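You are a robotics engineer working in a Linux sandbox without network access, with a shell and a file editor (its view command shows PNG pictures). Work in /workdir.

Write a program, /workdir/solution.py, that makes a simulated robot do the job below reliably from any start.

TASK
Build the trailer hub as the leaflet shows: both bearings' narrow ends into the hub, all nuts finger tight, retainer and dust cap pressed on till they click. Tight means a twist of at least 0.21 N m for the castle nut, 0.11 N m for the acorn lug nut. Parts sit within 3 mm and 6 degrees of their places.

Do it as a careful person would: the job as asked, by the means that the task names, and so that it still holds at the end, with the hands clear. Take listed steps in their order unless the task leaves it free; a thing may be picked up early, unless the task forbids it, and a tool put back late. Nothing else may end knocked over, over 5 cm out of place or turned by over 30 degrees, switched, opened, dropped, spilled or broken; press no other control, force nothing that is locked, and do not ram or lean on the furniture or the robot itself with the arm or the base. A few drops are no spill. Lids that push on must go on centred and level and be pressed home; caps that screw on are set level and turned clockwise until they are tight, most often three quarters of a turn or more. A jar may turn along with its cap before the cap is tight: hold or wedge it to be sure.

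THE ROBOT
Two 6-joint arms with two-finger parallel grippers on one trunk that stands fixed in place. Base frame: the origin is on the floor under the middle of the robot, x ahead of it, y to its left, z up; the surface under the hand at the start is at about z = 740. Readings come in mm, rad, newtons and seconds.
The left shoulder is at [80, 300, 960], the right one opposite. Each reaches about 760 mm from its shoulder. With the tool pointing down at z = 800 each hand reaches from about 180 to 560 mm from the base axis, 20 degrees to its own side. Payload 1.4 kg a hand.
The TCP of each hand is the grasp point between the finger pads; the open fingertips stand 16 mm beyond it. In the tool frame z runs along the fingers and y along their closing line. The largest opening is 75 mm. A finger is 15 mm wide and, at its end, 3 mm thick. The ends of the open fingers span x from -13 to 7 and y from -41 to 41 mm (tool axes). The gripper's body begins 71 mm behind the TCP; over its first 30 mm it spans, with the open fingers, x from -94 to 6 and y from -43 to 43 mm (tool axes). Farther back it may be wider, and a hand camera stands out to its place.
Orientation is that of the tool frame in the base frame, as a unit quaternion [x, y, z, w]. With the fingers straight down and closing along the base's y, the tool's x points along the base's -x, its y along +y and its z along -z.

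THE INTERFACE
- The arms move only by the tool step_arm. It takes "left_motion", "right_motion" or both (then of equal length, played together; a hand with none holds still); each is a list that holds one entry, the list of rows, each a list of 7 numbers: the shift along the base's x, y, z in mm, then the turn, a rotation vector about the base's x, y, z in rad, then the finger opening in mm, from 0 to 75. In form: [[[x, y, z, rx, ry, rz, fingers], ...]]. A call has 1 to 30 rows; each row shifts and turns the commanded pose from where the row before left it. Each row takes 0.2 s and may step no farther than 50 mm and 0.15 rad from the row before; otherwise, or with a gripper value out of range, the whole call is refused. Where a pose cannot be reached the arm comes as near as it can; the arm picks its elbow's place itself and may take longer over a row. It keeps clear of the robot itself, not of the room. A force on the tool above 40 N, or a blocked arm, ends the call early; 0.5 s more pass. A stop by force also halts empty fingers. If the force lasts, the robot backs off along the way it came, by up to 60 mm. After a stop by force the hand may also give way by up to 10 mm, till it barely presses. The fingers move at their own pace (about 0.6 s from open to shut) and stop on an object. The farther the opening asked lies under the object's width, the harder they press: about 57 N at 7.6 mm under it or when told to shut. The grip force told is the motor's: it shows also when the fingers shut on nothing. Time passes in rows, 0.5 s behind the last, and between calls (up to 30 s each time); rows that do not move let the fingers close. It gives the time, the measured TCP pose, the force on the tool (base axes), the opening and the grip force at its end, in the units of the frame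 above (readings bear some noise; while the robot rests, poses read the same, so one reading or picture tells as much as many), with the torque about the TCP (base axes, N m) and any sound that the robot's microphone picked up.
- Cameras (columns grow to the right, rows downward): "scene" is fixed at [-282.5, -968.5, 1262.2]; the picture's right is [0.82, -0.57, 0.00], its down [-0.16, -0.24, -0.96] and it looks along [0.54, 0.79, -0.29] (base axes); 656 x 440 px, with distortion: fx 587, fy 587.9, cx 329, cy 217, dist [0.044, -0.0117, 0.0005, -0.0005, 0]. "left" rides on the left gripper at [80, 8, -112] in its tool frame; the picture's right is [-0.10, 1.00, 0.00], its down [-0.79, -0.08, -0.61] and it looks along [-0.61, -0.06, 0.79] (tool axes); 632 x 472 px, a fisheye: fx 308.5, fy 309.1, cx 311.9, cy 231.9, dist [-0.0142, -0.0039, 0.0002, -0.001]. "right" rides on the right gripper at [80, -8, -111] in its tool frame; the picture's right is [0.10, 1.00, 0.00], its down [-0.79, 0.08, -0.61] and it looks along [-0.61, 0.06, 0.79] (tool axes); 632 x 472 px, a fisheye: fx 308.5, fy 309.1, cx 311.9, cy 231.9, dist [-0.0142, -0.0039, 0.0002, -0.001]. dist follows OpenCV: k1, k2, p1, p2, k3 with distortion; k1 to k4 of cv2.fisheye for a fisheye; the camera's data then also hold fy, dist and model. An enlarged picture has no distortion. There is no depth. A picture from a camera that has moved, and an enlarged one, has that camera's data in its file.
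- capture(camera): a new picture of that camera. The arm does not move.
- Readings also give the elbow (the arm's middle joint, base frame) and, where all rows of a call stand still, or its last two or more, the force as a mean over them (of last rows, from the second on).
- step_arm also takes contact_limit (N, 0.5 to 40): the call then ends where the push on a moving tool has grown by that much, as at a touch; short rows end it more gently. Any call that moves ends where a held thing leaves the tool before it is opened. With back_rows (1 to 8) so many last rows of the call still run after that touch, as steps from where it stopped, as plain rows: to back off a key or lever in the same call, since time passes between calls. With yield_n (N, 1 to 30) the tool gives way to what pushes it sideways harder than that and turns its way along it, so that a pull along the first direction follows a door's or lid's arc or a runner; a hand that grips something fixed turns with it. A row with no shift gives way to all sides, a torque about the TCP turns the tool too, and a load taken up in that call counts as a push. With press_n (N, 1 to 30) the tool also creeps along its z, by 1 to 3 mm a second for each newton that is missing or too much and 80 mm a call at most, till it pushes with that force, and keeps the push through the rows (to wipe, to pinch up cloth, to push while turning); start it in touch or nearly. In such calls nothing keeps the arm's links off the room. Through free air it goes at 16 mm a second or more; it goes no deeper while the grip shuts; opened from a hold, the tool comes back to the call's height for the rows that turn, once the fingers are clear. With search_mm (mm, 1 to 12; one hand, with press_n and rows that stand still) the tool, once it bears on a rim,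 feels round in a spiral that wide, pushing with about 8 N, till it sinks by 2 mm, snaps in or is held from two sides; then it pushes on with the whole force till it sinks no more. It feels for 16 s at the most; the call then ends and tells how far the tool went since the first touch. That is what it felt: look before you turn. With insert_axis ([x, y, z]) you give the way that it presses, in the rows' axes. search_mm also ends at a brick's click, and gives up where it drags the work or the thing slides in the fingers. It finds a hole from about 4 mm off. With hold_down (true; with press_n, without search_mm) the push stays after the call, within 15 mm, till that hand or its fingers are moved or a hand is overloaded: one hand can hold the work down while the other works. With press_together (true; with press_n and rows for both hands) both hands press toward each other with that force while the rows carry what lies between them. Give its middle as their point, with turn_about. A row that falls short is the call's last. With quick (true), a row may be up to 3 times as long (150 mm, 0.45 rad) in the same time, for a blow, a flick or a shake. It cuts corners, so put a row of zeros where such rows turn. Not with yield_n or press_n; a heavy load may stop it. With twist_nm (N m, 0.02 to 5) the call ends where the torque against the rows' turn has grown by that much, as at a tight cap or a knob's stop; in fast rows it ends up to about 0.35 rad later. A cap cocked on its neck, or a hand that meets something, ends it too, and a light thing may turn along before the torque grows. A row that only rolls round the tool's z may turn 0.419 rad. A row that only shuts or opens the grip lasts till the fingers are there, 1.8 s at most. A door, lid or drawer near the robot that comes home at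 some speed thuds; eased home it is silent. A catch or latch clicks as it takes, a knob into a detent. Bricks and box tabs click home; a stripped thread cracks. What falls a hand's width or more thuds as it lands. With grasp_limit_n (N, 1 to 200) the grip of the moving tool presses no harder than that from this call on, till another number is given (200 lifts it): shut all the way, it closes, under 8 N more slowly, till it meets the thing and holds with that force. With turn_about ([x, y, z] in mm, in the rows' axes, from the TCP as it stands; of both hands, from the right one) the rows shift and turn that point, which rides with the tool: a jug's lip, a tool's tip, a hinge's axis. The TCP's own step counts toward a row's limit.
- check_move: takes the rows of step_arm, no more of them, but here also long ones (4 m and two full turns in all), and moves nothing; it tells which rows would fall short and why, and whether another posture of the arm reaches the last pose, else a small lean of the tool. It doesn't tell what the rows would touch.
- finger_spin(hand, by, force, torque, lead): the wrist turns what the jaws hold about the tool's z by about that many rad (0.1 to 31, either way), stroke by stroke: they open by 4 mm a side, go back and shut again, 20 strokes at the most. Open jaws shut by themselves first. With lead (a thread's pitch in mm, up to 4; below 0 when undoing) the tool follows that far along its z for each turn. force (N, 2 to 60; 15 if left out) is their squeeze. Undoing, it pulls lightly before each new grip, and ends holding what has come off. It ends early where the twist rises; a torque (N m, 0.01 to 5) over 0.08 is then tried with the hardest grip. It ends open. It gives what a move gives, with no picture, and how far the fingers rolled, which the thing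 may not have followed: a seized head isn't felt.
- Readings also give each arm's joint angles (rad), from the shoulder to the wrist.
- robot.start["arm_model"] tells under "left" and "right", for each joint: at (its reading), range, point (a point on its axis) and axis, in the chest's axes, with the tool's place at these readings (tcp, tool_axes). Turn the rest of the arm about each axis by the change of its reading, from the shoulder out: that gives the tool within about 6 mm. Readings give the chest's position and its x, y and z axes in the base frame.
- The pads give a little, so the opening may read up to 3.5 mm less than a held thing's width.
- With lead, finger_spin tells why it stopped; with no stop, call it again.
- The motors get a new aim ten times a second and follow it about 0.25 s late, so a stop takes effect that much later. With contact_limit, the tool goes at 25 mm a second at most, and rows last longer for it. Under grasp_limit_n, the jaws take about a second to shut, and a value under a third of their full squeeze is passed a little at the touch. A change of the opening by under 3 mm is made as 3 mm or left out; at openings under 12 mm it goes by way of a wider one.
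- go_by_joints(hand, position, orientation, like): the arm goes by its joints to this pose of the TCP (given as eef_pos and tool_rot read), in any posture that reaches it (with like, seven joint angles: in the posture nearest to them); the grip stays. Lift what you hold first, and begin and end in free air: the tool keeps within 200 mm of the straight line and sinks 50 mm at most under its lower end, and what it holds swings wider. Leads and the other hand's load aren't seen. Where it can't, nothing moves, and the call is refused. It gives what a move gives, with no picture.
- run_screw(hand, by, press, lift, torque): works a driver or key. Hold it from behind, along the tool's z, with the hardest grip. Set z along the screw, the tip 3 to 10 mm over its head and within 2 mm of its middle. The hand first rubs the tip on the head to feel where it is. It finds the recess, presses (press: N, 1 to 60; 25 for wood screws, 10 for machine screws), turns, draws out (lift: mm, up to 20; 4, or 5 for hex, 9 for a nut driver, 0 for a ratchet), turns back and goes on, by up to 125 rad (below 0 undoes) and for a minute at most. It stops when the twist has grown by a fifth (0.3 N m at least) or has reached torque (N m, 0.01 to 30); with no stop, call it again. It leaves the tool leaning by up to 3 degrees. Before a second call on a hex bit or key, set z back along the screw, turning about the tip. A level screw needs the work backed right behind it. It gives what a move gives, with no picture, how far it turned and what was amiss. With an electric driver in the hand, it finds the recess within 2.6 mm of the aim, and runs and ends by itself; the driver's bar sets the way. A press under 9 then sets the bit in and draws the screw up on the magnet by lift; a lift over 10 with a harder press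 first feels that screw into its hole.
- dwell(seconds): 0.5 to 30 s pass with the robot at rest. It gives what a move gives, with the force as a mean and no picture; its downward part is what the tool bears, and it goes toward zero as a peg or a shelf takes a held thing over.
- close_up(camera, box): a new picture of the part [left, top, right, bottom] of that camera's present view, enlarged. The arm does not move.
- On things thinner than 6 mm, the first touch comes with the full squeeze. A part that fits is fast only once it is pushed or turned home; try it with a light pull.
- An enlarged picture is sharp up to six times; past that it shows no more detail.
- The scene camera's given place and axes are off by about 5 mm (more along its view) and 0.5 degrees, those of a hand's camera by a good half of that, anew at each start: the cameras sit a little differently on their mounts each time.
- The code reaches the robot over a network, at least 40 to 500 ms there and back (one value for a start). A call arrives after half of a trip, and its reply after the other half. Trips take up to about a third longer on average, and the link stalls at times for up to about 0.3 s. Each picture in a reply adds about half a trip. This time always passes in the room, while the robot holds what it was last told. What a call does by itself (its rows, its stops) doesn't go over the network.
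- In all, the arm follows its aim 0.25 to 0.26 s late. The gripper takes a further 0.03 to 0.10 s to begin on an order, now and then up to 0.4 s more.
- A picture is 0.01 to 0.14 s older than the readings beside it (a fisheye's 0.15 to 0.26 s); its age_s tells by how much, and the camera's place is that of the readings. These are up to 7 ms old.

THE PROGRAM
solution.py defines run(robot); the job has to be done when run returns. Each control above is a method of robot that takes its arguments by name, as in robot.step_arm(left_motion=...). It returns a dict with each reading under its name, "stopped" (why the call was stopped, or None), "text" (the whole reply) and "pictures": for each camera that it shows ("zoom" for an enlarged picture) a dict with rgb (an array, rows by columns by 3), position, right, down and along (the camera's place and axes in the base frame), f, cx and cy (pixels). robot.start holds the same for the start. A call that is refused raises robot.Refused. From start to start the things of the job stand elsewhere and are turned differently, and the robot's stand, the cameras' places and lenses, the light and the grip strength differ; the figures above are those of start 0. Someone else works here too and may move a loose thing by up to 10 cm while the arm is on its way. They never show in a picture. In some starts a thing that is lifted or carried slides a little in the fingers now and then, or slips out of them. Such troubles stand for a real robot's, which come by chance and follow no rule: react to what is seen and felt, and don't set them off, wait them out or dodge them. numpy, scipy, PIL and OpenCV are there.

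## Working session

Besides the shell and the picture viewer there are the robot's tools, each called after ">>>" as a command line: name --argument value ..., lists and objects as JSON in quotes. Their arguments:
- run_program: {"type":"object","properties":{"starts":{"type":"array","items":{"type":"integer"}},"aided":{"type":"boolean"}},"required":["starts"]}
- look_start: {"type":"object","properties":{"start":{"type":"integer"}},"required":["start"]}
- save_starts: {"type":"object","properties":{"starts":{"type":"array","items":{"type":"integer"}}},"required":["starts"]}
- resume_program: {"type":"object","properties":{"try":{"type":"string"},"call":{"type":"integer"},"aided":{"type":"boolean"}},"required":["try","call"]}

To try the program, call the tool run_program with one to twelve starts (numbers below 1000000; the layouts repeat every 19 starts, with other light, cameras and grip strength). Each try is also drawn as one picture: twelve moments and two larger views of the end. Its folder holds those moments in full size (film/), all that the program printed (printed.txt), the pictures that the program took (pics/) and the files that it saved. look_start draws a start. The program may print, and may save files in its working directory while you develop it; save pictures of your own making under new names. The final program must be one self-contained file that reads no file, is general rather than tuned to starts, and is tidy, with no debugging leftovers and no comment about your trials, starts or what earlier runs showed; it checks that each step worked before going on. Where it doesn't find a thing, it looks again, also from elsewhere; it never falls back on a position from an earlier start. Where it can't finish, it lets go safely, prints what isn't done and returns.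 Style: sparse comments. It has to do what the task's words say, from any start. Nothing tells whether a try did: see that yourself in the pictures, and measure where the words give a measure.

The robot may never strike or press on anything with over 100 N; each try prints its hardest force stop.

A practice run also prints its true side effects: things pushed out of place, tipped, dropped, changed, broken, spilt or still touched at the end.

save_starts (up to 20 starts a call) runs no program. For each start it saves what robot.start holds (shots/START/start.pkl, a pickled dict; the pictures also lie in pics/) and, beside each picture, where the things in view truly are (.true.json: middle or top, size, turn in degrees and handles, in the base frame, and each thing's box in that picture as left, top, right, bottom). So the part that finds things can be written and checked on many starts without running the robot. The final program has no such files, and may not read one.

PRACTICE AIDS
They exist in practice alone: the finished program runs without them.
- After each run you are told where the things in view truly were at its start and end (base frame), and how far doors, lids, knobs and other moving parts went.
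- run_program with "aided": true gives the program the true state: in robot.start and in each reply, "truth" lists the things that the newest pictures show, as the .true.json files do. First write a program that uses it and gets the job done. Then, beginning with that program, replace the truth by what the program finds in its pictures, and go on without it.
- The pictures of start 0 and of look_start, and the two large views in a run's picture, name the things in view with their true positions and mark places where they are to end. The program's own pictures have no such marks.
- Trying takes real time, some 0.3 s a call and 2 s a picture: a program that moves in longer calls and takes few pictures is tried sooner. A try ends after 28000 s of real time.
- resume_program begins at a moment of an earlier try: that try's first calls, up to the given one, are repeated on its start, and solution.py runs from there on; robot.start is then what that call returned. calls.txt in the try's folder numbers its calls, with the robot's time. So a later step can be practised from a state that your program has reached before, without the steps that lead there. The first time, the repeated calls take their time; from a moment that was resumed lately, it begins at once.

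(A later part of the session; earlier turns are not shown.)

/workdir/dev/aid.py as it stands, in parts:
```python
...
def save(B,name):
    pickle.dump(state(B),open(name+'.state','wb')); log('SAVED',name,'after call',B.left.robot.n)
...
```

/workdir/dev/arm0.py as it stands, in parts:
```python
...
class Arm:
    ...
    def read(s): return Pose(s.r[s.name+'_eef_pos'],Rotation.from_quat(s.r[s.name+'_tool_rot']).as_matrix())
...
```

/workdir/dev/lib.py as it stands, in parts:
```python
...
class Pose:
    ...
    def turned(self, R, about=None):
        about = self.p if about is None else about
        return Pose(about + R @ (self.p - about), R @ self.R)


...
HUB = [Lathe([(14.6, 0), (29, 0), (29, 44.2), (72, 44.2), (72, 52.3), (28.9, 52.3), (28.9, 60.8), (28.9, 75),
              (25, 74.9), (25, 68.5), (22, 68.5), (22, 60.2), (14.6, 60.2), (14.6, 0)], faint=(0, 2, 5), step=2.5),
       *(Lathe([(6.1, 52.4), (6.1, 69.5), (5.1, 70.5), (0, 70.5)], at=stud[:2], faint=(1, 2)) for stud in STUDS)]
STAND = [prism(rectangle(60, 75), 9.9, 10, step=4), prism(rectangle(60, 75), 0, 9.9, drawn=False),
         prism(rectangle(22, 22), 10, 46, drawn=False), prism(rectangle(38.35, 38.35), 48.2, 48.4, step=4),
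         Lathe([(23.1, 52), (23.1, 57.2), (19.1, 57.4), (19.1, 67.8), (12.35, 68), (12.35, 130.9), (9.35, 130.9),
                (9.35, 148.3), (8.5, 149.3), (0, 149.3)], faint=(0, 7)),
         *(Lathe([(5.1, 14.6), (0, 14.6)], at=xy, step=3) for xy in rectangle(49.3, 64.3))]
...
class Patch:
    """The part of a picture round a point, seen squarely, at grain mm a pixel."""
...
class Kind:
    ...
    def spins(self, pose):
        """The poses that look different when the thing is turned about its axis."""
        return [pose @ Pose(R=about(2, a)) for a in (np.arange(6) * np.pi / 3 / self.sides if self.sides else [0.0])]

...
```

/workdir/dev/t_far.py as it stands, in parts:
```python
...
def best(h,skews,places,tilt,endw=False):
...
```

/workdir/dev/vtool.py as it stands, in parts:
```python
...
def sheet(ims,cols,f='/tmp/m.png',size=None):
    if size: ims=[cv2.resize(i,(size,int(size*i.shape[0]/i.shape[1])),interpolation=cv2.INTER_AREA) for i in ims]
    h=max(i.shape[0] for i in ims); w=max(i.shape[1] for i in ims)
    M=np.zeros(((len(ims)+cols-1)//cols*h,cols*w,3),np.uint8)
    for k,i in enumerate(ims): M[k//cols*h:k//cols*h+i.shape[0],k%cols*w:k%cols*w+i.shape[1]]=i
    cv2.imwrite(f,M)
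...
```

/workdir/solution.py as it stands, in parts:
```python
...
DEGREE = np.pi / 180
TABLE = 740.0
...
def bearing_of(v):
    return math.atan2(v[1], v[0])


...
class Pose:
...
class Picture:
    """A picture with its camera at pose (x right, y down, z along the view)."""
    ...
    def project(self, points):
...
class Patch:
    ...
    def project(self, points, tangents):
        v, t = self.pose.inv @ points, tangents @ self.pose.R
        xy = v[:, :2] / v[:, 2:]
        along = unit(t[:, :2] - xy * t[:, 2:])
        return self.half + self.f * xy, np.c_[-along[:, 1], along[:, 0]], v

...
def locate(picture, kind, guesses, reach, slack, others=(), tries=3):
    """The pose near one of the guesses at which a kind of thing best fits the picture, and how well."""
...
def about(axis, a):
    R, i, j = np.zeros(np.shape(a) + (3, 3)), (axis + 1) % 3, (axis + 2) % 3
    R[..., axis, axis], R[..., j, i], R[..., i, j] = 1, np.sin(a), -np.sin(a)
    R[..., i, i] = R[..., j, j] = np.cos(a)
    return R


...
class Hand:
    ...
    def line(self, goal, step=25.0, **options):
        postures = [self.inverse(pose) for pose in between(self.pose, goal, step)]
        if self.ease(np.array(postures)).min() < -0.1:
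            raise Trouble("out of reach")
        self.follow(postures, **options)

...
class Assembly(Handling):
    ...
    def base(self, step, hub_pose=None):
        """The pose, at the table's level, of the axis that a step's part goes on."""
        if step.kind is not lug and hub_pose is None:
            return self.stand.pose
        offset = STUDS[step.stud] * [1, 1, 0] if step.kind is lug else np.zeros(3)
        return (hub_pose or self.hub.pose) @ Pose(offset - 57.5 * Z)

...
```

```bash
cd /workdir; cat src/9_run.py
```

```text
# ---------------------------------------------------------------- the job

MISHAPS = (Trouble, ArithmeticError, LookupError, ValueError, cv2.error)
PATIENCE = 4200


class Job(Assembly):
    def candidates(self, kind):
        """The loose things of a kind; for want of one bearing, the other is taken as lying upside down."""
        if kind in self.lacking() and (kind is not lug or all(t.kind is not lug for t in self.things)):
            self.survey()
        bearings = [t for t in self.things if t.kind in (inner, outer)]
        if kind in (inner, outer) and bearings and all(t.kind is not kind for t in bearings):
            bearings[-1].kind, bearings[-1].pose = kind, bearings[-1].pose @ Pose(kind.height * Z, about(0, np.pi))
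        things = [t for t in self.things if t.kind is kind]
        if not things:
            raise Trouble("cannot find the " + kind.name)
        return things

    def shift(self, things, worth):
        """Move the first of some things that can be got at, or else one that hems them in, or else push one."""
        def apart(other):
            return min(np.linalg.norm(other.centre - thing.centre) for thing in things) - other.kind.span

        for thing in things:
            with contextlib.suppress(Blocked):
                if thing.kind is hub and thing.pose.axis[2] < 0.9:
                    return self.tip_up(thing)
                if len(self.flops_at(thing)) % 4 == 3:
                    return self.nudge(thing)
        neighbours = [t for t in sorted(self.things, key=apart) if t not in things and apart(t) < 90]
        for thing, bold in [(t, False) for t in things + neighbours] + [(t, True) for t in things]:
            with contextlib.suppress(Blocked):
                return self.restage(thing, worth if thing in things else self.handiness, bold)
        for thing in things:
            with contextlib.suppress(Blocked):
                return self.nudge(thing)
        raise Blocked(things[0])

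    def clear_round_spindle(self):
        """Take away what would be hard to reach once the hub is on."""
        def apart(thing):
            return np.linalg.norm((thing.centre - self.stand.centre)[:2])

        for last in (False, False, False, True):
            self.mounted += [Thing(hub, self.stand.pose @ Pose(57.5 * Z)), Thing(cap, self.stand.pose @ Pose(128.5 * Z))]
            near = [t for t in self.things if t.kind is not hub and apart(t) < 220
                    and (apart(t) < 100 or all(len(self.grasps(hand, t, from_above)) < 6 for hand in self.hands))]
            del self.mounted[-2:]
            for thing in (thing for thing in near if thing in self.things):
                try:
                    self.shift([thing], self.handiness)
                except Blocked:
                    if last and apart(thing) < 100 and self.setbacks < 6:
                        raise

    def fetch(self, step):
        """Get a step's part into the left hand, held so that it can go on."""
        direct, anyhow = self.mountable(step, choosy=True), self.mountable(step, choosy=False)

        def worth(thing):
            options = direct(thing)
            return cheapest(options).cost if options else 9 + self.handiness(thing)

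        for moves in range(6):
            things = sorted(self.candidates(step.kind), key=lambda t: worth(t) + self.random.uniform(0, 3 * self.setbacks))
            fallen = step.kind is hub and things[0].pose.axis[2] < 0.9 and moves < 2
            for choices in (direct, anyhow)[:1 + (moves > 1 or self.setbacks > 0)]:
                if not fallen and choices(things[0]):
                    return self.take(self.left, things[0], choices)
            self.shift(things, worth)
        raise Trouble("cannot get the " + step.kind.name + " ready")

    def spot(self, step, least):
        """The pose on its axis in which a step's part shows from here, if it does."""
        hand, kind = self.left, step.kind
        picture = hand.look((self.base(step) @ (110 * Z), 100 if kind is not lug else 130))
        if kind is hub:
            target, others = self.stand.pose, self.screens(hand) + [(STAND[4:5], self.stand.pose)]
        else:
            try:
                target = self.sight(hand, step, picture)
            except Trouble:
                return None
            shift = target @ self.base(step).inv
            others = self.screens(hand) + [(STAND[4:5], shift @ self.stand.pose)] * (kind not in (cap, lug)) + [
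                (t.kind.shape, shift @ t.pose) for t in self.mounted if t.kind is (cap if kind is lug else hub)]
        heights = np.arange(step.seat, (step.mouth or 100) + 6, 7)
        guesses = [pose for h in heights for pose in kind.spins(target @ Pose(h * Z))]
        pose, score = locate(picture, kind, guesses, 9, (4, 0.06), others, tries=5)
        if score < 0.55 and kind is not hub:
            guesses = [kind.posed(target @ ((h + kind.middle + 4) * Z), axis, spin) for h in heights[-3:]
                       for axis in axes_at((16, 32), 8) for spin in (0, np.pi / 6)[:1 + bool(kind.sides)]]
            cocked = locate(picture, kind, guesses, 9, (4, 0.1), others, tries=6)
            pose, score = cocked if cocked[1] > max(score + 0.1, 0.5) else (pose, score)
        if score > least and (kind is not lug or self.unhidden(pose, picture.pose.p) > 0.55):
            seen, ray = target.inv @ pose, unit(pose.p - picture.pose.p) @ target.R
            height = seen.p[2] if kind is hub else self.height_seen(pose, kind, target, picture, 0.1)
            log('  inspect', kind.name, 'height', height, 'seat', step.seat, seen.p, 'tilt', angle(seen.axis, Z) / DEGREE, score)  #dev
            if angle(seen.axis, Z) > 8 * DEGREE:
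                return self.base(step) @ seen
            if height > step.seat - 2.5 or kind is hub:
                return self.base(step) @ seen.shifted(ray * (height - seen.p[2]) / ray[2])

    def sits(self, step, pose, highest):
        """Whether a part lies level on its axis, below a height."""
        seen = self.base(step).inv @ pose
        return seen.p[2] < highest and angle(seen.axis, Z) < 8 * DEGREE and np.linalg.norm(seen.p[:2]) < 8

    def inspect(self, step, highest, least=0.4):
        """The pose of a step's part, or None; what looks amiss from here is looked at from elsewhere too."""
        hand, poses = self.left, []
        for variant in range(4):
            steep = angle(hand.eye.p - self.base(step) @ (step.seat * Z), Z) < 22 * DEGREE
            far = np.linalg.norm(hand.pose.p - self.base(step) @ (step.over * Z)) > 70
            if variant or steep or far or not self.shows(hand, hand.pose, step):
                self.face(hand, step, variant)
            pose = self.spot(step, least)
            if pose and (self.sits(step, pose, highest) or any(np.linalg.norm(pose.p - other.p) < 4 for other in poses)):
                return pose
            poses += filter(None, [pose])
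        return poses[-1] if poses else None

    def shows(self, hand, tool, step, share=0.8):
        """Whether the camera has a step's place, and most of the hub, in view."""
        view, place = Picture(hand.lens, tool @ hand.mount), self.base(step) @ Pose(step.seat * Z)
        clear = step.kind is not lug or self.unhidden(place, view.pose.p) > share
        return clear and (not self.hub or share_in_view(view, self.hub) > 0.85)

    def face(self, hand, step, variant):
        """Bring the camera to where it has a step's place in clear view."""
        point = (self.base(step).p + self.stand.pose.p) / 2 + (step.seat + 10) * Z
        ahead = bearing_of(point - shoulder(hand.side)) + (0, -0.6, 0.6, 0)[variant]
        views = itertools.product(range(190, 320, 25), range(20, 56, 5), np.arange(-8, 9) * 0.25)
        views = sorted(views, key=lambda v: v[0] / 8 + abs(v[1] - (40, 40, 40, 28)[variant]) + 20 * abs(v[2]))
        for share, (far, slant, aside) in itertools.product((0.9, 0.65), views):
            pose = self.viewpoint(hand, point, far, slant * DEGREE, ahead + aside)
            if self.usable(hand, pose) and self.shows(hand, pose, step, share):
                hand.opening = 75.0
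                return self.travel(hand, pose)
        raise Trouble("no view of the " + step.kind.name)

    def judge(self, step, aim, highest):
        """Tell whether a part has come down to a height; if it is askew, or above another, it counts as loose again."""
        pose = self.inspect(step, aim)
        thing, self.started = self.started, None
        if pose is None:
            raise Missing(thing)
        thing.pose = pose
        if not self.sits(step, pose, highest):
            self.things.append(thing)
            raise Trouble("the " + step.kind.name + " sits askew")
        self.started = thing
        return self.sits(step, pose, aim)

    def put_on(self, step):
        """Fetch a step's part, set it on its axis and let go."""
        hand, kind, earlier = self.left, step.kind, len(self.catches())
        if not hand.held:
            if kind is hub:
                self.clear_round_spindle()
                self.calibrate(hand)
            self.fetch(step)
        hand.clicks = min(hand.clicks, earlier)
        self.bring_on(step)
        if kind is cap and hand.clicks < earlier:  # It has knocked the retainer off its catch.
            self.withdraw(hand)
            return self.set_down(hand)
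        if step.twist:
            self.start_thread(step)
        self.started = hand.held
        self.things.remove(self.started)
        # The fingers that hold the outer bearing have little room in the hub's mouth.
        self.let_go(hand, 30, 2 if kind is outer else 9)

    def tamp(self, step):
        """Press the seal down where it has stuck on its way."""
        for _ in range(3):
            pose = self.inspect(step, step.seat + 2)
            if not pose or self.sits(step, pose, step.seat + 2) or np.linalg.norm((pose.p - self.base(step).p)[:2]) > 10:
                return
            self.press_home(step)

    def run_down(self, step):
        """Screw a nut home. Once it has borne the twist, it is on its thread whatever it looks like."""
        if not step.proofs:
            self.judge(step, step.low + 4, step.low + 4)
        self.screw(step, self.started)
        step.proofs += 1
        pose = self.inspect(step, step.seat + 2.5)
        plain = pose and self.sits(step, pose, step.mouth)
        if plain:
            self.started.pose = pose
        if not (plain and self.sits(step, pose, step.seat + 2.5)) and step.proofs < (5 if plain else 2):
            raise Trouble("the " + step.kind.name + " is not home")

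    def click_in(self, step):
        hand, earlier = self.left, len(self.catches())
        self.judge(step, step.low + 4, step.low + 4)
        if not self.clicked():
            self.press_home(step)
        if not self.judge(step, step.seat + 2.5, step.low + 4):
            hand.clicks = min(hand.clicks, earlier)
            raise Trouble("the " + step.kind.name + " is not home")
        if not self.clicked() and self.setbacks < 2:
            raise Trouble("the " + step.kind.name + " has not clicked")
        hand.clicks = earlier + 1

    def fit(self, step):
        """Take a step on from wherever it stands, and check it."""
        if not self.started:
            self.put_on(step)
        if not self.started:
            return
        if step.twist:
            self.run_down(step)
        elif step.kind in (retainer, cap):
            self.click_in(step)
        else:
            if step.kind is seal:
                self.tamp(step)
            self.judge(step, step.seat + 3.5, step.seat + 3.5)
        thing = step.thing = self.started
        thing.pose = Pose(self.base(step) @ (step.seat * Z), about(2, bearing_of(thing.pose.R[:, 0])))
        self.mounted.append(thing)
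        self.started, self.hub = None, thing if step.kind is hub else self.hub

    def get_clear(self, hand):
        """Draw a hand up from its work; gives what it turns out not to hold any more."""
        thing = hand.held
        if thing and thing.kind is seal and self.on_spindle(hand.part.p) and hand.part.p[2] < TABLE + 145:
            self.let_go(hand)  # Drawn off the spindle, it would spring away.
        for first in (True, False):
            hand.call("dwell", seconds=0.5)
            if hand.held and not self.grasped(hand, thing.kind):
                hand.held = None
            if first:
                if not hand.held and hand.opening < hand.width + 2:
                    hand.grip(hand.width + 10)
                with contextlib.suppress(Trouble):
                    self.withdraw(hand, 30)
        return None if hand.held else thing

    def recover(self, step, trouble):
        """Get clear, and find out anew where things are."""
        lost = [(trouble.thing, trouble.thing.centre)] if isinstance(trouble, Missing) else []
        for hand in self.hands:
            if hand.held or hand.pose.p[2] < TABLE + 175:
                lost += [(thing, hand.pose.p) for thing in [self.get_clear(hand)] if thing]
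        for hand in (hand for hand in self.hands if hand.held):
            thing = hand.held
            keep = hand is self.left and thing.kind is step.kind and self.setbacks % 2 and "badly" not in str(trouble)
            try:
                self.feel(hand, hand.look((hand.part @ (thing.kind.middle * Z), thing.kind.span + 25)))
            except Trouble:
                keep = False
                if thing.kind is seal:
                    self.let_go(hand)
                    lost.append((thing, hand.pose.p))
            if hand.held and not keep:
                self.set_down(hand)
        for thing, point in lost:
            self.things = [t for t in self.things if t is not thing]
            self.started = None if thing is self.started else self.started
            due, near = thing.kind is step.kind, np.linalg.norm((point - self.base(step).p)[:2]) < 45
            if due and near and self.setbacks % 5 and self.inspect(step, 200, 0.5):
                self.started = thing
                continue
            self.survey(first=[point])
            if due and thing.kind in self.lacking() and self.inspect(step, 200, 0.45):
                self.started = thing

    def set_down(self, hand):
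        hand.held.pose = hand.part
        self.put(hand, self.rests(hand.held, self.handiness))

    def persist(self, step):
        """Take a step up again after each setback, while there is hope and time."""
        trouble, self.searches = None, 0
        for self.setbacks in range(16):
            now = max(hand.reply["time_s"] for hand in self.hands)
            if trouble and (self.searches > 2 or now > PATIENCE):
                break
            try:
                if trouble:
                    print(f"{now:.0f} s, {step.kind.name}: {str(trouble).partition(';')[0]}")
                    self.recover(step, trouble)
                return self.fit(step)
            except MISHAPS as again:
                trouble = again
                import traceback; log('TROUBLE', step.kind.name, self.setbacks, repr(trouble), [f.name for f in traceback.extract_tb(again.__traceback__)][1:]); self.checkpoint('trouble')  #dev
        raise trouble

    def build(self):
        for hand in self.hands:
            hand.anchor()
            hand.line(hand.pose.shifted([0, 0, 950 - hand.pose.p[2]]))
        for last in (False, False, True):
            try:
                self.get_bearings()
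                break
            except MISHAPS:
                import traceback; log('TROUBLE bearings', traceback.format_exc())  #dev
                if last:
                    raise
        self.survey()
        self.checkpoint('surveyed')  #dev
        self.assemble()

    def undone(self):
        return [step for step in self.steps if not step.thing]

    def assemble(self):
        for _ in range(2 * len(self.steps)):
            if not self.undone():
                return
            log('STEP', len(self.mounted), self.undone()[0].kind.name)  #dev
            self.persist(self.undone()[0])
            if self.left.clicks < len(self.catches()):
                popped = self.catches()[-1]
                self.started, popped.thing = popped.thing, None
                self.mounted.remove(self.started)
            self.checkpoint('step%d' % (len(self.mounted) - 1))  #dev

    def checkpoint(self, name):  #dev
        pass  #dev

    def leave(self):
        """Set down what is held and draw both hands back."""
        for hand in self.hands:
            with contextlib.suppress(*MISHAPS):
                if hand.held:
                    self.withdraw(hand)
                    self.set_down(hand)
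        for hand in self.hands:
            with contextlib.suppress(*MISHAPS):
                self.make_way(hand)


def run(robot):
    job = Job(robot)
    try:
        job.build()
    except MISHAPS as mishap:
        print("Stopped:", mishap)
    job.leave()
    if job.undone():
        print("Not fitted:", ", ".join(step.kind.name for step in job.undone()))
```

View /workdir/runs/063_start200/film.png

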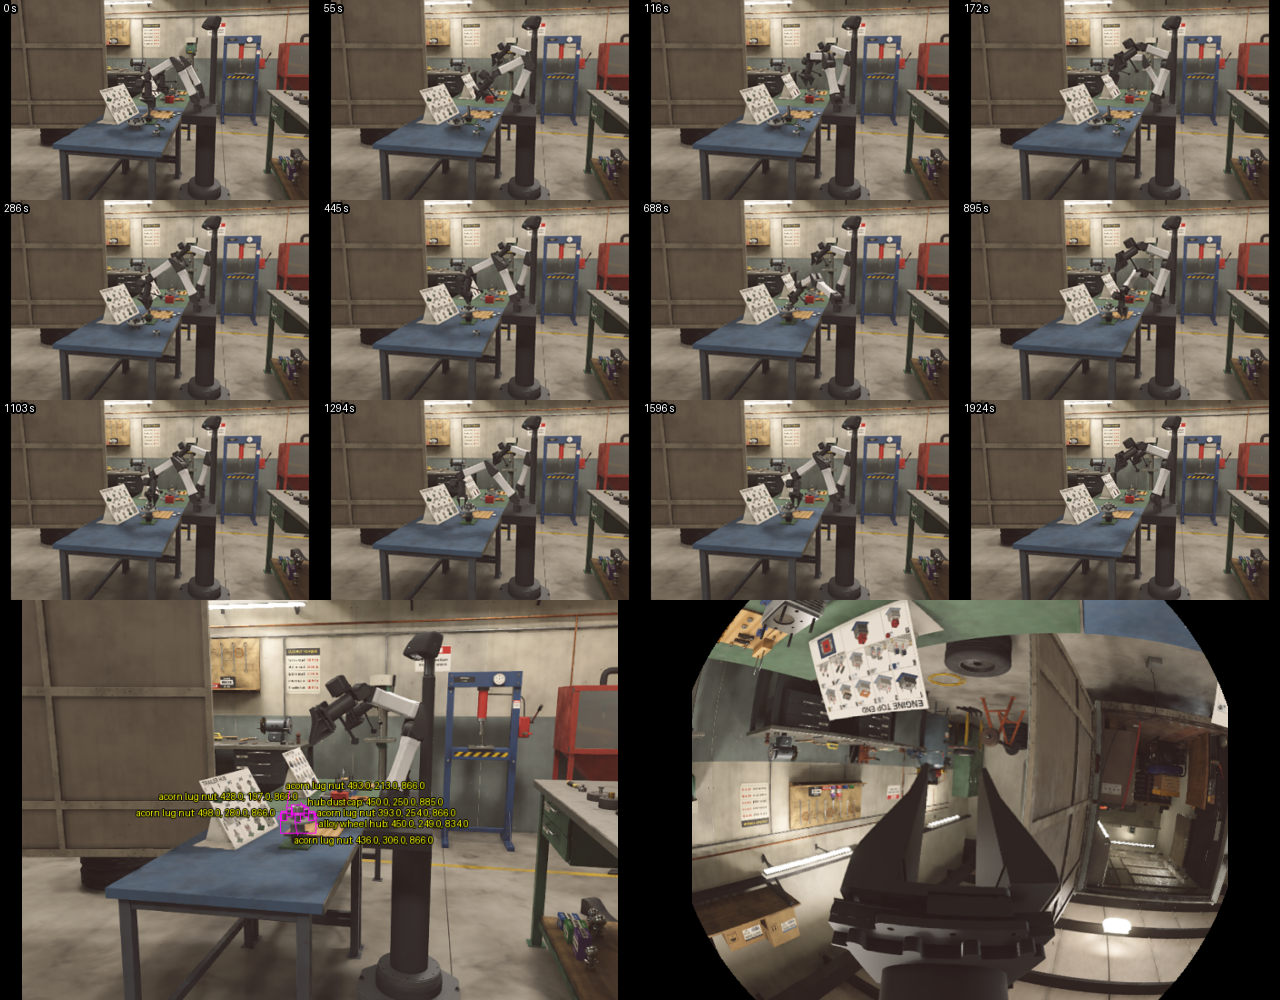

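```bash
cd /workdir; ls runs/063_start200/pics | wc -l; ls runs/063_start200/pics | head -8; ls runs/063_start200/pics | tail -6; f=$(ls runs/063_start200/pics/*zoom*.json | tail -1); cat $f | head -c 900; echo; awk '{print $4}' runs/063_start200/calls.txt | sort | uniq -c; cat dev/rawpic.py; for s in 200 201 202 203 204 205 206 207 208 209 210 211; do echo -n "$s:$(ls runs/063_start$s/pics/*.png | wc -l) "; done
```

```text
486
000_left.json
000_left.png
000_right.json
000_right.png
000_scene.json
000_scene.png
008_right.json
008_right.png
990_left.json
990_left.png
992_zoom.json
992_zoom.png
994_zoom.json
994_zoom.png
{"position": [524.3, 180.8, 825.5], "right": [0.9332, 0.3511, 0.0768], "down": [0.0517, -0.3426, 0.9381], "along": [0.3556, -0.8714, -0.3378], "f": 1170.1, "cx": 306.7, "cy": 554.7, "age_s": 0.229}
     28 capture
    212 close_up
      2 go_by_joints
    822 step_arm
import sys,glob,pickle,types; sys.path.insert(0,'/workdir/dev')
import lib,devtools
from lib import *
devtools.D.on=False
def load(f):
    d=pickle.load(open(f,'rb')); tool=forward(d['side'],d['read']+d['offsets']).shifted(d['shift']); mount=Pose(*d['mount'])
    h=types.SimpleNamespace(pose=tool,width=d['width'],held=None,mount=mount,side=d['side'])
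    return d,h,Picture(d['data'],tool@mount)
def files(run): return sorted(glob.glob('/workdir/runs/%s/raw/*.pkl'%run))
200:243 201:255 202:245 203:259 204:270 205:251 206:286 207:259 208:263 209:265 210:298 211:243 
```

```bash
cd /workdir; cat src/3_pictures.py
```

```text
# ---------------------------------------------------------------- pictures

class Picture:
    """A picture with its camera at pose (x right, y down, z along the view)."""

    def __init__(self, data, pose):
        self.rgb, self.pose = np.ascontiguousarray(data["rgb"]), pose
        self.f = np.array([data["f"], data.get("fy", data["f"])])
        self.centre = np.array([data["cx"], data["cy"]])
        self.dist = data["dist"] if data.get("model") == "fisheye" else None

    def project(self, points):
        v = self.pose.inv @ points
        if self.dist is None:
            return self.centre + self.f * v[..., :2] / np.maximum(v[..., 2:], 1e-3)
        r = np.hypot(v[..., 0], v[..., 1]) + 1e-9
        t = np.arctan2(r, v[..., 2])
        k = self.dist
        t = np.where(t < 1.05, t * (1 + t * t * (k[0] + t * t * (k[1] + t * t * (k[2] + t * t * k[3])))), 9)
        return self.centre + self.f * v[..., :2] * (t / r)[..., None]

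    def sample(self, points, grain):
        """The colours at an array of points about grain mm apart, and where they are known."""
        uv = self.project(points).astype(np.float32)
        shrink = grain * self.f[0] / np.linalg.norm(points[len(points) // 2, points.shape[1] // 2] - self.pose.p)
        rgb = cv2.GaussianBlur(self.rgb, (0, 0), 0.45 * shrink) if shrink > 1.3 else self.rgb
        known = ((uv > 1) & (uv < np.array(rgb.shape[1::-1]) - 2)).all(-1)
        return cv2.remap(rgb, uv, None, cv2.INTER_LINEAR, borderMode=cv2.BORDER_REPLICATE), known


class Patch:
    """The part of a picture round a point, seen squarely, at grain mm a pixel."""

    def __init__(self, picture, point, half, grain, gain=1.0):
        eye = picture.pose.p
        self.pose = Pose(eye, swing(picture.pose.axis, point - eye) @ picture.pose.R)
        distance = np.linalg.norm(point - eye)
        self.grain, self.f, self.half = grain, distance / grain, int(half / grain)
        u, v = np.meshgrid(*2 * [np.arange(-self.half, self.half + 1) * grain])
        self.rgb, self.known = picture.sample(self.pose @ np.dstack([u, v, 0 * u + distance]), grain)
        tone = cv2.GaussianBlur(np.log(self.rgb.astype(np.float32) + 20), (0, 0), 0.8)
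        gx, gy = (cv2.Sobel(tone, -1, i, 1 - i, scale=1 / 8) for i in (1, 0))
        self.tensor = np.dstack([(a * b).sum(2) for a, b in ((gx, gx), (gx, gy), (gy, gy))])
        self.tensor *= self.known[..., None] * np.float32(gain ** 2)

    def project(self, points, tangents):
        v, t = self.pose.inv @ points, tangents @ self.pose.R
        xy = v[:, :2] / v[:, 2:]
        along = unit(t[:, :2] - xy * t[:, 2:])
        return self.half + self.f * xy, np.c_[-along[:, 1], along[:, 0]], v

    def covers(self, uv):
        i = np.clip(uv.round().astype(int), 0, 2 * self.half)
        return self.known[i[:, 1], i[:, 0]] & (abs(uv - self.half).max(1) < self.half - 1)

    @staticmethod
    def across(tensor, nx, ny):
        xx, xy, yy = np.moveaxis(tensor, -1, 0)
        energy = xx * nx * nx + 2 * xy * nx * ny + yy * ny * ny
        return np.sqrt(np.maximum(energy - 4 * (xx + yy - energy), 0))

    def profiles(self, uv, normal, offsets):
        at = (uv[:, None] + normal[:, None] * offsets[:, None]).astype(np.float32)
        return self.across(cv2.remap(self.tensor, at, None, cv2.INTER_LINEAR), normal[:, :1], normal[:, 1:])

    def responses(self):
        if not hasattr(self, "maps"):
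            t = np.arange(12) * np.pi / 12
            self.maps = np.array([cv2.GaussianBlur(edginess(self.across(self.tensor, np.cos(a), np.sin(a)), 0.05),
                                                   (0, 0), 0.8) for a in t], np.float32)
        return self.maps


def edginess(strength, half=0.03):
    return strength ** 2 / (strength ** 2 + half ** 2)


def search(patch, shape, pose, reach, others=(), count=1, samples=150):
    """Slide a shape across the patch by up to reach mm; gives the best (score, pose) pairs."""
    points, tangents = outline_of(shape, pose, patch.pose.p, others)
    if len(points) < 12:
        return []
    pick = np.linspace(0, len(points) - 1, min(samples, len(points))).astype(int)
    uv, normal, _ = patch.project(pose @ points[pick], tangents[pick] @ pose.R.T)
    n = max(1, int(reach / patch.grain))
    bins = np.round(np.arctan2(normal[:, 1], normal[:, 0]) / np.pi * 12).astype(int) % 12
    maps, total = patch.responses(), np.zeros((2 * n + 1, 2 * n + 1), np.float32)
    for (u, v), b in zip(uv.round().astype(int).tolist(), bins):
        u0, v0 = max(0, n - u), max(0, n - v)
        part = maps[b, max(0, v - n):max(0, v + n + 1), max(0, u - n):max(0, u + n + 1)]
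        total[v0:v0 + part.shape[0], u0:u0 + part.shape[1]] += part
    peaks = np.argwhere(total == cv2.dilate(total, np.ones((5, 5))))
    peaks = peaks[np.argsort(-total[tuple(peaks.T)])[:count]]
    scale = (patch.pose.inv @ pose.p)[2] / patch.f
    return [(total[v, u] / len(pick), pose.shifted(patch.pose.R @ [u - n, v - n, 0] * scale)) for v, u in peaks]


def refine(patch, shape, pose, prior, slack, others=(), reaches=(5, 4, 3, 2, 2)):
    """Pull a shape's edges onto those of the patch, held to prior within slack (mm, rad)."""
    stiff = np.repeat(1 / np.array(slack, float) ** 2, 3)
    points, tangents = outline_of(shape, pose, patch.pose.p, others)
    if len(points) < 12:
        return pose
    for reach in reaches:
        uv, normal, v = patch.project(pose @ points, tangents @ pose.R.T)
        offsets = np.arange(-reach - 1, reach + 1.1, 0.5)
        g = patch.profiles(uv, normal, offsets)
        left, mid, right = g[:, :-2], g[:, 1:-1], g[:, 2:]
        shift = offsets[1:-1] + 0.25 * (left - right) / np.minimum(left - 2 * mid + right, -1e-9)
        worth = edginess(mid) * ((mid > left) & (mid >= right))
        shift = np.where(worth > 0, shift, 99)
        push = patch.f / v[:, 2:] * np.c_[normal, -(normal * v[:, :2]).sum(1) / v[:, 2]] @ patch.pose.R.T
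        J = np.c_[push, np.cross(points @ pose.R.T, push)]
        off = np.r_[pose.p - prior.p, rotvec(pose.R @ prior.R.T)]
        step = np.zeros(6)
        for width in (0.7 * reach, 0.5 * reach, 0.4 * reach):
            w = worth * np.exp(-0.5 * ((shift - (J @ step)[:, None]) / width) ** 2)
            w /= (w.sum(1, keepdims=True) + 0.15) * (2 * width) ** 2
            step = np.linalg.solve(J.T * w.sum(1) @ J + np.diag(stiff), J.T @ (w * shift).sum(1) - stiff * off)
        pose = Pose(pose.p + step[:3], turn(step[3:]) @ pose.R)
    return pose


def match(patch, shape, pose, others=()):
    """The share of a shape's visible edges that lie on edges of the patch, and their number."""
    points, tangents = outline_of(shape, pose, patch.pose.p, others)
    uv, normal, _ = patch.project(pose @ points, tangents @ pose.R.T)
    inside = patch.covers(uv)
    if inside.sum() < 12:
        return 0.0, 0
    g = patch.profiles(uv[inside], normal[inside], np.arange(-2, 2.1, 0.5))
    peak = g[:, 2:-2].max(1)
    return float((edginess(peak) * (peak >= g.max(1) * 0.97)).mean()), int(inside.sum())


def locate(picture, kind, guesses, reach, slack, others=(), tries=3):
    """The pose near one of the guesses at which a kind of thing best fits the picture, and how well."""
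    middle = kind.middle * Z
    coarse = Patch(picture, guesses[0] @ middle, kind.span + reach + 4, 2.4 * kind.grain, kind.gain)
    hits = [(score, pose, guess) for guess in guesses
            for score, pose in search(coarse, kind.shape, guess, reach, others, count=2)]
    best, fine = (None, 0.0), None
    for _, pose, guess in sorted(hits, key=lambda hit: -hit[0])[:tries]:
        prior = Pose(pose.p, guess.R)
        pose = refine(coarse, kind.shape, pose, prior, slack, others, (4, 3, 2, 2))
        if fine is None or np.linalg.norm(pose.p - anchor) > 4:
            fine, anchor = Patch(picture, pose @ middle, kind.span + 8, kind.grain, kind.gain), pose.p
        pose = refine(fine, kind.shape, pose, prior, slack, others, (4, 3, 2))
        score = match(fine, kind.shape, pose, others)[0]
        if score > best[1]:
            best = pose, score
            shown = fine  #dev
    if best[0] is not None: trace(kind.name, shown, [(kind.shape, best[0], others)], best[1])  #dev
    return best
```

```bash
cd /workdir/dev; cat > audit.py <<'E'
import sys,glob,json,pickle,os
sys.path.insert(0,'/workdir')
from solution import *
from PIL import Image
AXIS={200:(450,250),201:(451,150),202:(500,200),203:(449,100),204:(450,150),205:(449,100),206:(500,150),207:(501,200),208:(450,250),209:(450,100),210:(500,150),211:(399,250)}
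def load(f):
    d=json.load(open(f)); d['rgb']=np.array(Image.open(f[:-4]+'png').convert('RGB'))
    R=np.array([d['right'],d['down'],d['along']]).T; u,_,v=np.linalg.svd(R)
    return Picture(d,Pose(d['position'],u@v))
def audit(s):
    run='/workdir/runs/063_start%d/'%s; base=Pose([*AXIS[s],TABLE]); out=[]
    times={int(l.split()[0]):float(l.split()[1]) for l in open(run+'calls.txt') if l.split()[0].isdigit()}
    for f in sorted(glob.glob(run+'pics/*_zoom.json'),key=lambda f:int(os.path.basename(f).split('_')[0])):
        n=int(os.path.basename(f).split('_')[0])
        if times[n]<170: continue
        pic=load(f); H,W=pic.rgb.shape[:2]; uv=pic.project(base@(100*Z)); dist=np.linalg.norm(pic.pose.p-base@(100*Z))
        if not(0.12*W<uv[0]<0.88*W and 0.12*H<uv[1]<0.88*H) or dist>400 or pic.f[0]/dist*130>max(W,H): continue
        g=[base@Pose(57.5*Z,about(2,a*DEGREE)) for a in range(0,72,9)]
        pose,score=locate(pic,hub,g,30,(8,0.1),tries=3)
        rec=dict(n=n,t=times[n],f=f,hub=score)
        if score>0.42: rec['pose']=(pose.p,pose.R); rec['yaw']=bearing_of(pose.R[:,0])/DEGREE
        out.append(rec)
    pickle.dump(out,open('/tmp/audit%d.pkl'%s,'wb')); return out
if __name__=='__main__':
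    for s in map(int,sys.argv[1:]):
        out=audit(s); last=None; line=[]
        for r in out:
            if 'yaw' in r and r['hub']>0.5:
                y=r['yaw']%72 if last is None else last+(r['yaw']-last+36)%72-36
                if last is None or abs(y-shown)>5: line.append('%d:%.0f'%(r['t'],y)); shown=y
                last=y
        print(s,len(out),' '.join(line),'end %.0f'%last,flush=True)
E
(timeout 550 python3 audit.py 200 201 202 203 204 205 > /tmp/a1.txt 2>&1 &  timeout 550 python3 audit.py 206 207 208 209 210 211 > /tmp/a2.txt 2>&1; wait); cat /tmp/a1.txt /tmp/a2.txt
```

```text
Traceback (most recent call last):
  File "/workdir/dev/audit.py", line 26, in <module>
    out=audit(s); last=None; line=[]
  File "/workdir/dev/audit.py", line 15, in audit
    if times[n]<170: continue
       ~~~~~^^^
KeyError: 1066
Traceback (most recent call last):
  File "/workdir/dev/audit.py", line 26, in <module>
    out=audit(s); last=None; line=[]
  File "/workdir/dev/audit.py", line 15, in audit
    if times[n]<170: continue
       ~~~~~^^^
KeyError: 1440
```

```bash
cd /workdir; ls runs/063_start200/pics | grep json | sort -n | head -14 | tr '\n' ' '; echo; ls runs/063_start200/pics | grep json | sort -n | tail -5 | tr '\n' ' '; echo; grep -v step_arm runs/063_start200/calls.txt | head -12 | tr '\n' ';'; echo;  grep -v step_arm runs/063_start200/calls.txt | tail -5 | tr '\n' ';'
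```

```text
000_left.json 000_right.json 000_scene.json 008_right.json 011_right.json 013_right.json 016_right.json 021_left.json 023_left.json 026_left.json 028_left.json 031_left.json 032_zoom.json 035_zoom.json 
1096_zoom.json 1099_zoom.json 1111_zoom.json 1123_zoom.json 1128_left.json 
1 0.8 s go_by_joints;3 3.2 s go_by_joints;7 12.0 s capture;9 16.0 s capture;11 18.6 s capture;13 21.4 s capture;16 33.0 s capture;18 36.3 s capture;20 40.3 s capture;22 43.2 s capture;24 48.1 s capture;25 48.3 s close_up;
1032 1849.3 s close_up;1035 1856.3 s close_up;1046 1883.5 s close_up;1058 1910.3 s close_up;1063 1916.9 s capture;
```

```bash
cd /workdir/dev; python3 - <<'E'
s=open('audit.py').read()
s=s.replace("times={int(l.split()[0]):float(l.split()[1]) for l in open(run+'calls.txt') if l.split()[0].isdigit()}","times=[float(l.split()[1]) for l in open(run+'calls.txt') if 'close_up' in l]")
s=s.replace("for f in sorted(glob.glob(run+'pics/*_zoom.json'),key=lambda f:int(os.path.basename(f).split('_')[0])):\n        n=int(os.path.basename(f).split('_')[0])","for n,f in enumerate(sorted(glob.glob(run+'pics/*_zoom.json'),key=lambda f:int(os.path.basename(f).split('_')[0]))):")
open('audit.py','w').write(s)
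E
(timeout 550 python3 audit.py 200 201 202 203 204 205 > /tmp/a1.txt 2>&1 &  timeout 550 python3 audit.py 206 207 208 209 210 211 > /tmp/a2.txt 2>&1; wait); cat /tmp/a1.txt /tmp/a2.txt
```

```text
200 78 345:29 end 30
201 78 579:14 end 14
202 80 494:19 971:30 end 30
203 76 454:10 866:27 end 27
204 90 590:19 end 20
205 79 431:19 end 19
206 85 480:14 end 12
207 86 478:25 end 29
208 81 393:23 end 22
209 76 523:14 end 16
210 85 648:15 end 12
211 80 429:32 end 35
```

```bash
cd /workdir/dev; cat > audit2.py <<'E'
from audit import *
from PIL import ImageDraw
def crop(pic,point,half=42,size=200):
    p=Patch(pic,point,half,2*half/size); rgb=p.rgb
    up=p.pose.R.T@Z; a=math.degrees(math.atan2(up[0],-up[1]))
    return Image.fromarray(rgb).rotate(a,Image.BILINEAR).resize((size,size))
def picks(s):
    out=pickle.load(open('/tmp/audit%d.pkl'%s,'rb')); base=Pose([*AXIS[s],TABLE]); best={}
    first=next(i for i,r in enumerate(out) if r['hub']>0.5 and abs(r['pose'][0][2]-797.5)<25)
    for r in out[max(0,first-7):first]:
        pic=load(r['f']); pose,score=locate(pic,stand,[base.turned(about(2,a)) for a in (-.1,0,.1)],30,(8,0.1))
        if score>0.35:
            for name,kind,h in (('seal',seal,57.4),('inner',inner,67.8)):
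                p,sc=locate(pic,kind,[pose@Pose(h*Z)],3,(1.5,0.02),[(STAND[4:5],pose)])
                if sc>best.get(name,(0,))[0]: best[name]=(sc,r['t'],pic,pose@(72*Z))
    for r in out[first:first+32]:
        if r['hub']<0.45: continue
        pic=load(r['f']); b=Pose(*r['pose'])@Pose(-57.5*Z)
        for name,kind,h in (('outer',outer,117.7),('washer',washer,132.2),('castle',castle,135),('retainer',retainer,138.3)):
            p,sc=locate(pic,kind,kind.spins(b@Pose(h*Z)),3,(1.5,0.02),[(STAND[4:5],b),(HUB,b@Pose(57.5*Z))])
            if sc>best.get(name,(0,))[0]: best[name]=(sc,r['t'],pic,b@(132*Z))
    r=[r for r in out if r['hub']>0.42][-1]; best['end']=(r['hub'],r['t'],load(r['f']),Pose(*r['pose'])@(65*Z))
    return best
names=['inner','outer','washer','castle','retainer','end']
starts=list(map(int,sys.argv[2:])); sheet=Image.new('RGB',(200*len(names),200*len(starts))); d=ImageDraw.Draw(sheet)
for i,s in enumerate(starts):
    b=picks(s)
    for j,n in enumerate(names):
        if n in b:
            sc,t,pic,pt=b[n]; sheet.paste(crop(pic,pt,85 if n=='end' else 36),(200*j,200*i)); d.text((200*j+3,200*i+2),'%d %s %ds %.2f'%(s,n,t,sc),fill=(255,255,0))
sheet.save(sys.argv[1])
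E
(timeout 550 python3 audit2.py /tmp/s1.png 200 201 202 203 204 205 > /tmp/a1.txt 2>&1 &  timeout 550 python3 audit2.py /tmp/s2.png 206 207 208 209 210 211 > /tmp/a2.txt 2>&1; wait); cat /tmp/a1.txt /tmp/a2.txt; grep -h "tighten" ../runs/059_start1[5-6]*/log.txt | head -30 | cut -c1-200
```

```text
 882.2   tighten 0.12 0.11 w 27.80 torque 0.07 [-3.2  0.   1.4]
 883.8   tighten 0.24 0.24 w 27.80 torque 0.07 [-4.3 -0.2  0.7]
 897.1   tighten 0.12 0.09 w 27.80 torque 0.34 [ 1.1 -2.6  2.9]
 898.6   tighten 0.24 0.20 w 27.80 torque 0.37 [ 2.8 -1.7  4.1]
 900.1   tighten 0.36 0.31 w 27.80 torque 0.49 [ 0.9 -2.   2.7]
 901.6   tighten 0.48 0.42 w 27.80 torque 0.57 [ 1.7 -1.6  2.3]
1208.4   tighten 0.12 0.07 w 18.40 torque 0.61 [ 3.  -1.4  1.2]
1513.2   tighten 0.12 0.06 w 18.40 torque 0.58 [ 1.2 -1.7  1.9]
1846.6   tighten 0.12 0.10 w 18.40 torque 0.20 [ 4.5 -1.4  2.8]
1848.1   tighten 0.24 0.21 w 18.40 torque 0.45 [ 4.7 -1.2  2. ]
1984.9   tighten 0.12 0.13 w 18.40 torque 0.06 [ 4.4 -1.5  3.5]
1986.4   tighten 0.24 0.25 w 18.60 torque 0.04 [ 3.6 -1.9  3. ]
2025.3   tighten 0.12 0.12 w 18.40 torque 0.01 [ 2.3 -1.6  1.8]
2026.8   tighten 0.24 0.24 w 18.40 torque 0.03 [ 1.2 -1.2  3.2]
2084.5   tighten 0.12 0.12 w 18.40 torque 0.08 [ 0.9 -0.4  2.3]
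2086.0   tighten 0.24 0.24 w 18.40 torque 0.03 [ 2.9 -1.7  1.9]
2125.1   tighten 0.12 0.12 w 18.40 torque 0.07 [ 1.9 -1.1  3.3]
2126.6   tighten 0.24 0.24 w 18.40 torque 0.06 [ 2.4 -1.4  3.3]
2175.0   tighten 0.12 0.12 w 18.40 torque 0.06 [ 2.3 -2.3  1.8]
2176.5   tighten 0.24 0.25 w 18.40 torque 0.05 [ 2.8 -2.2  3.1]
2210.3   tighten 0.12 0.07 w 18.40 torque 0.67 [ 2.1 -2.7  3.7]
2631.1   tighten 0.12 0.07 w 18.40 torque 0.46 [ 3.1 -1.4  3.8]
 904.6   tighten 0.12 0.10 w 27.70 torque 0.19 [-0.8 -1.6  0.2]
 906.4   tighten 0.24 0.21 w 27.70 torque 0.32 [-1.3 -0.5 -0.1]
 908.1   tighten 0.36 0.31 w 27.70 torque 0.46 [-3.6  0.9  0.8]
 909.8   tighten 0.48 0.42 w 27.70 torque 0.52 [-2.9  0.2  1.8]
 918.0   tighten 0.12 0.06 w 27.70 torque 0.55 [-5.3 -0.6  0.5]
1291.5   tighten 0.12 0.07 w 18.50 torque 0.62 [ 3.3 -1.7  2.4]
1670.6   tighten 0.12 0.04 w 18.70 torque 0.80 [ 1.7 -2.9  3. ]
1945.2   tighten 0.12 0.10 w 18.30 torque 0.18 [-3.  -0.9  0. ]
```

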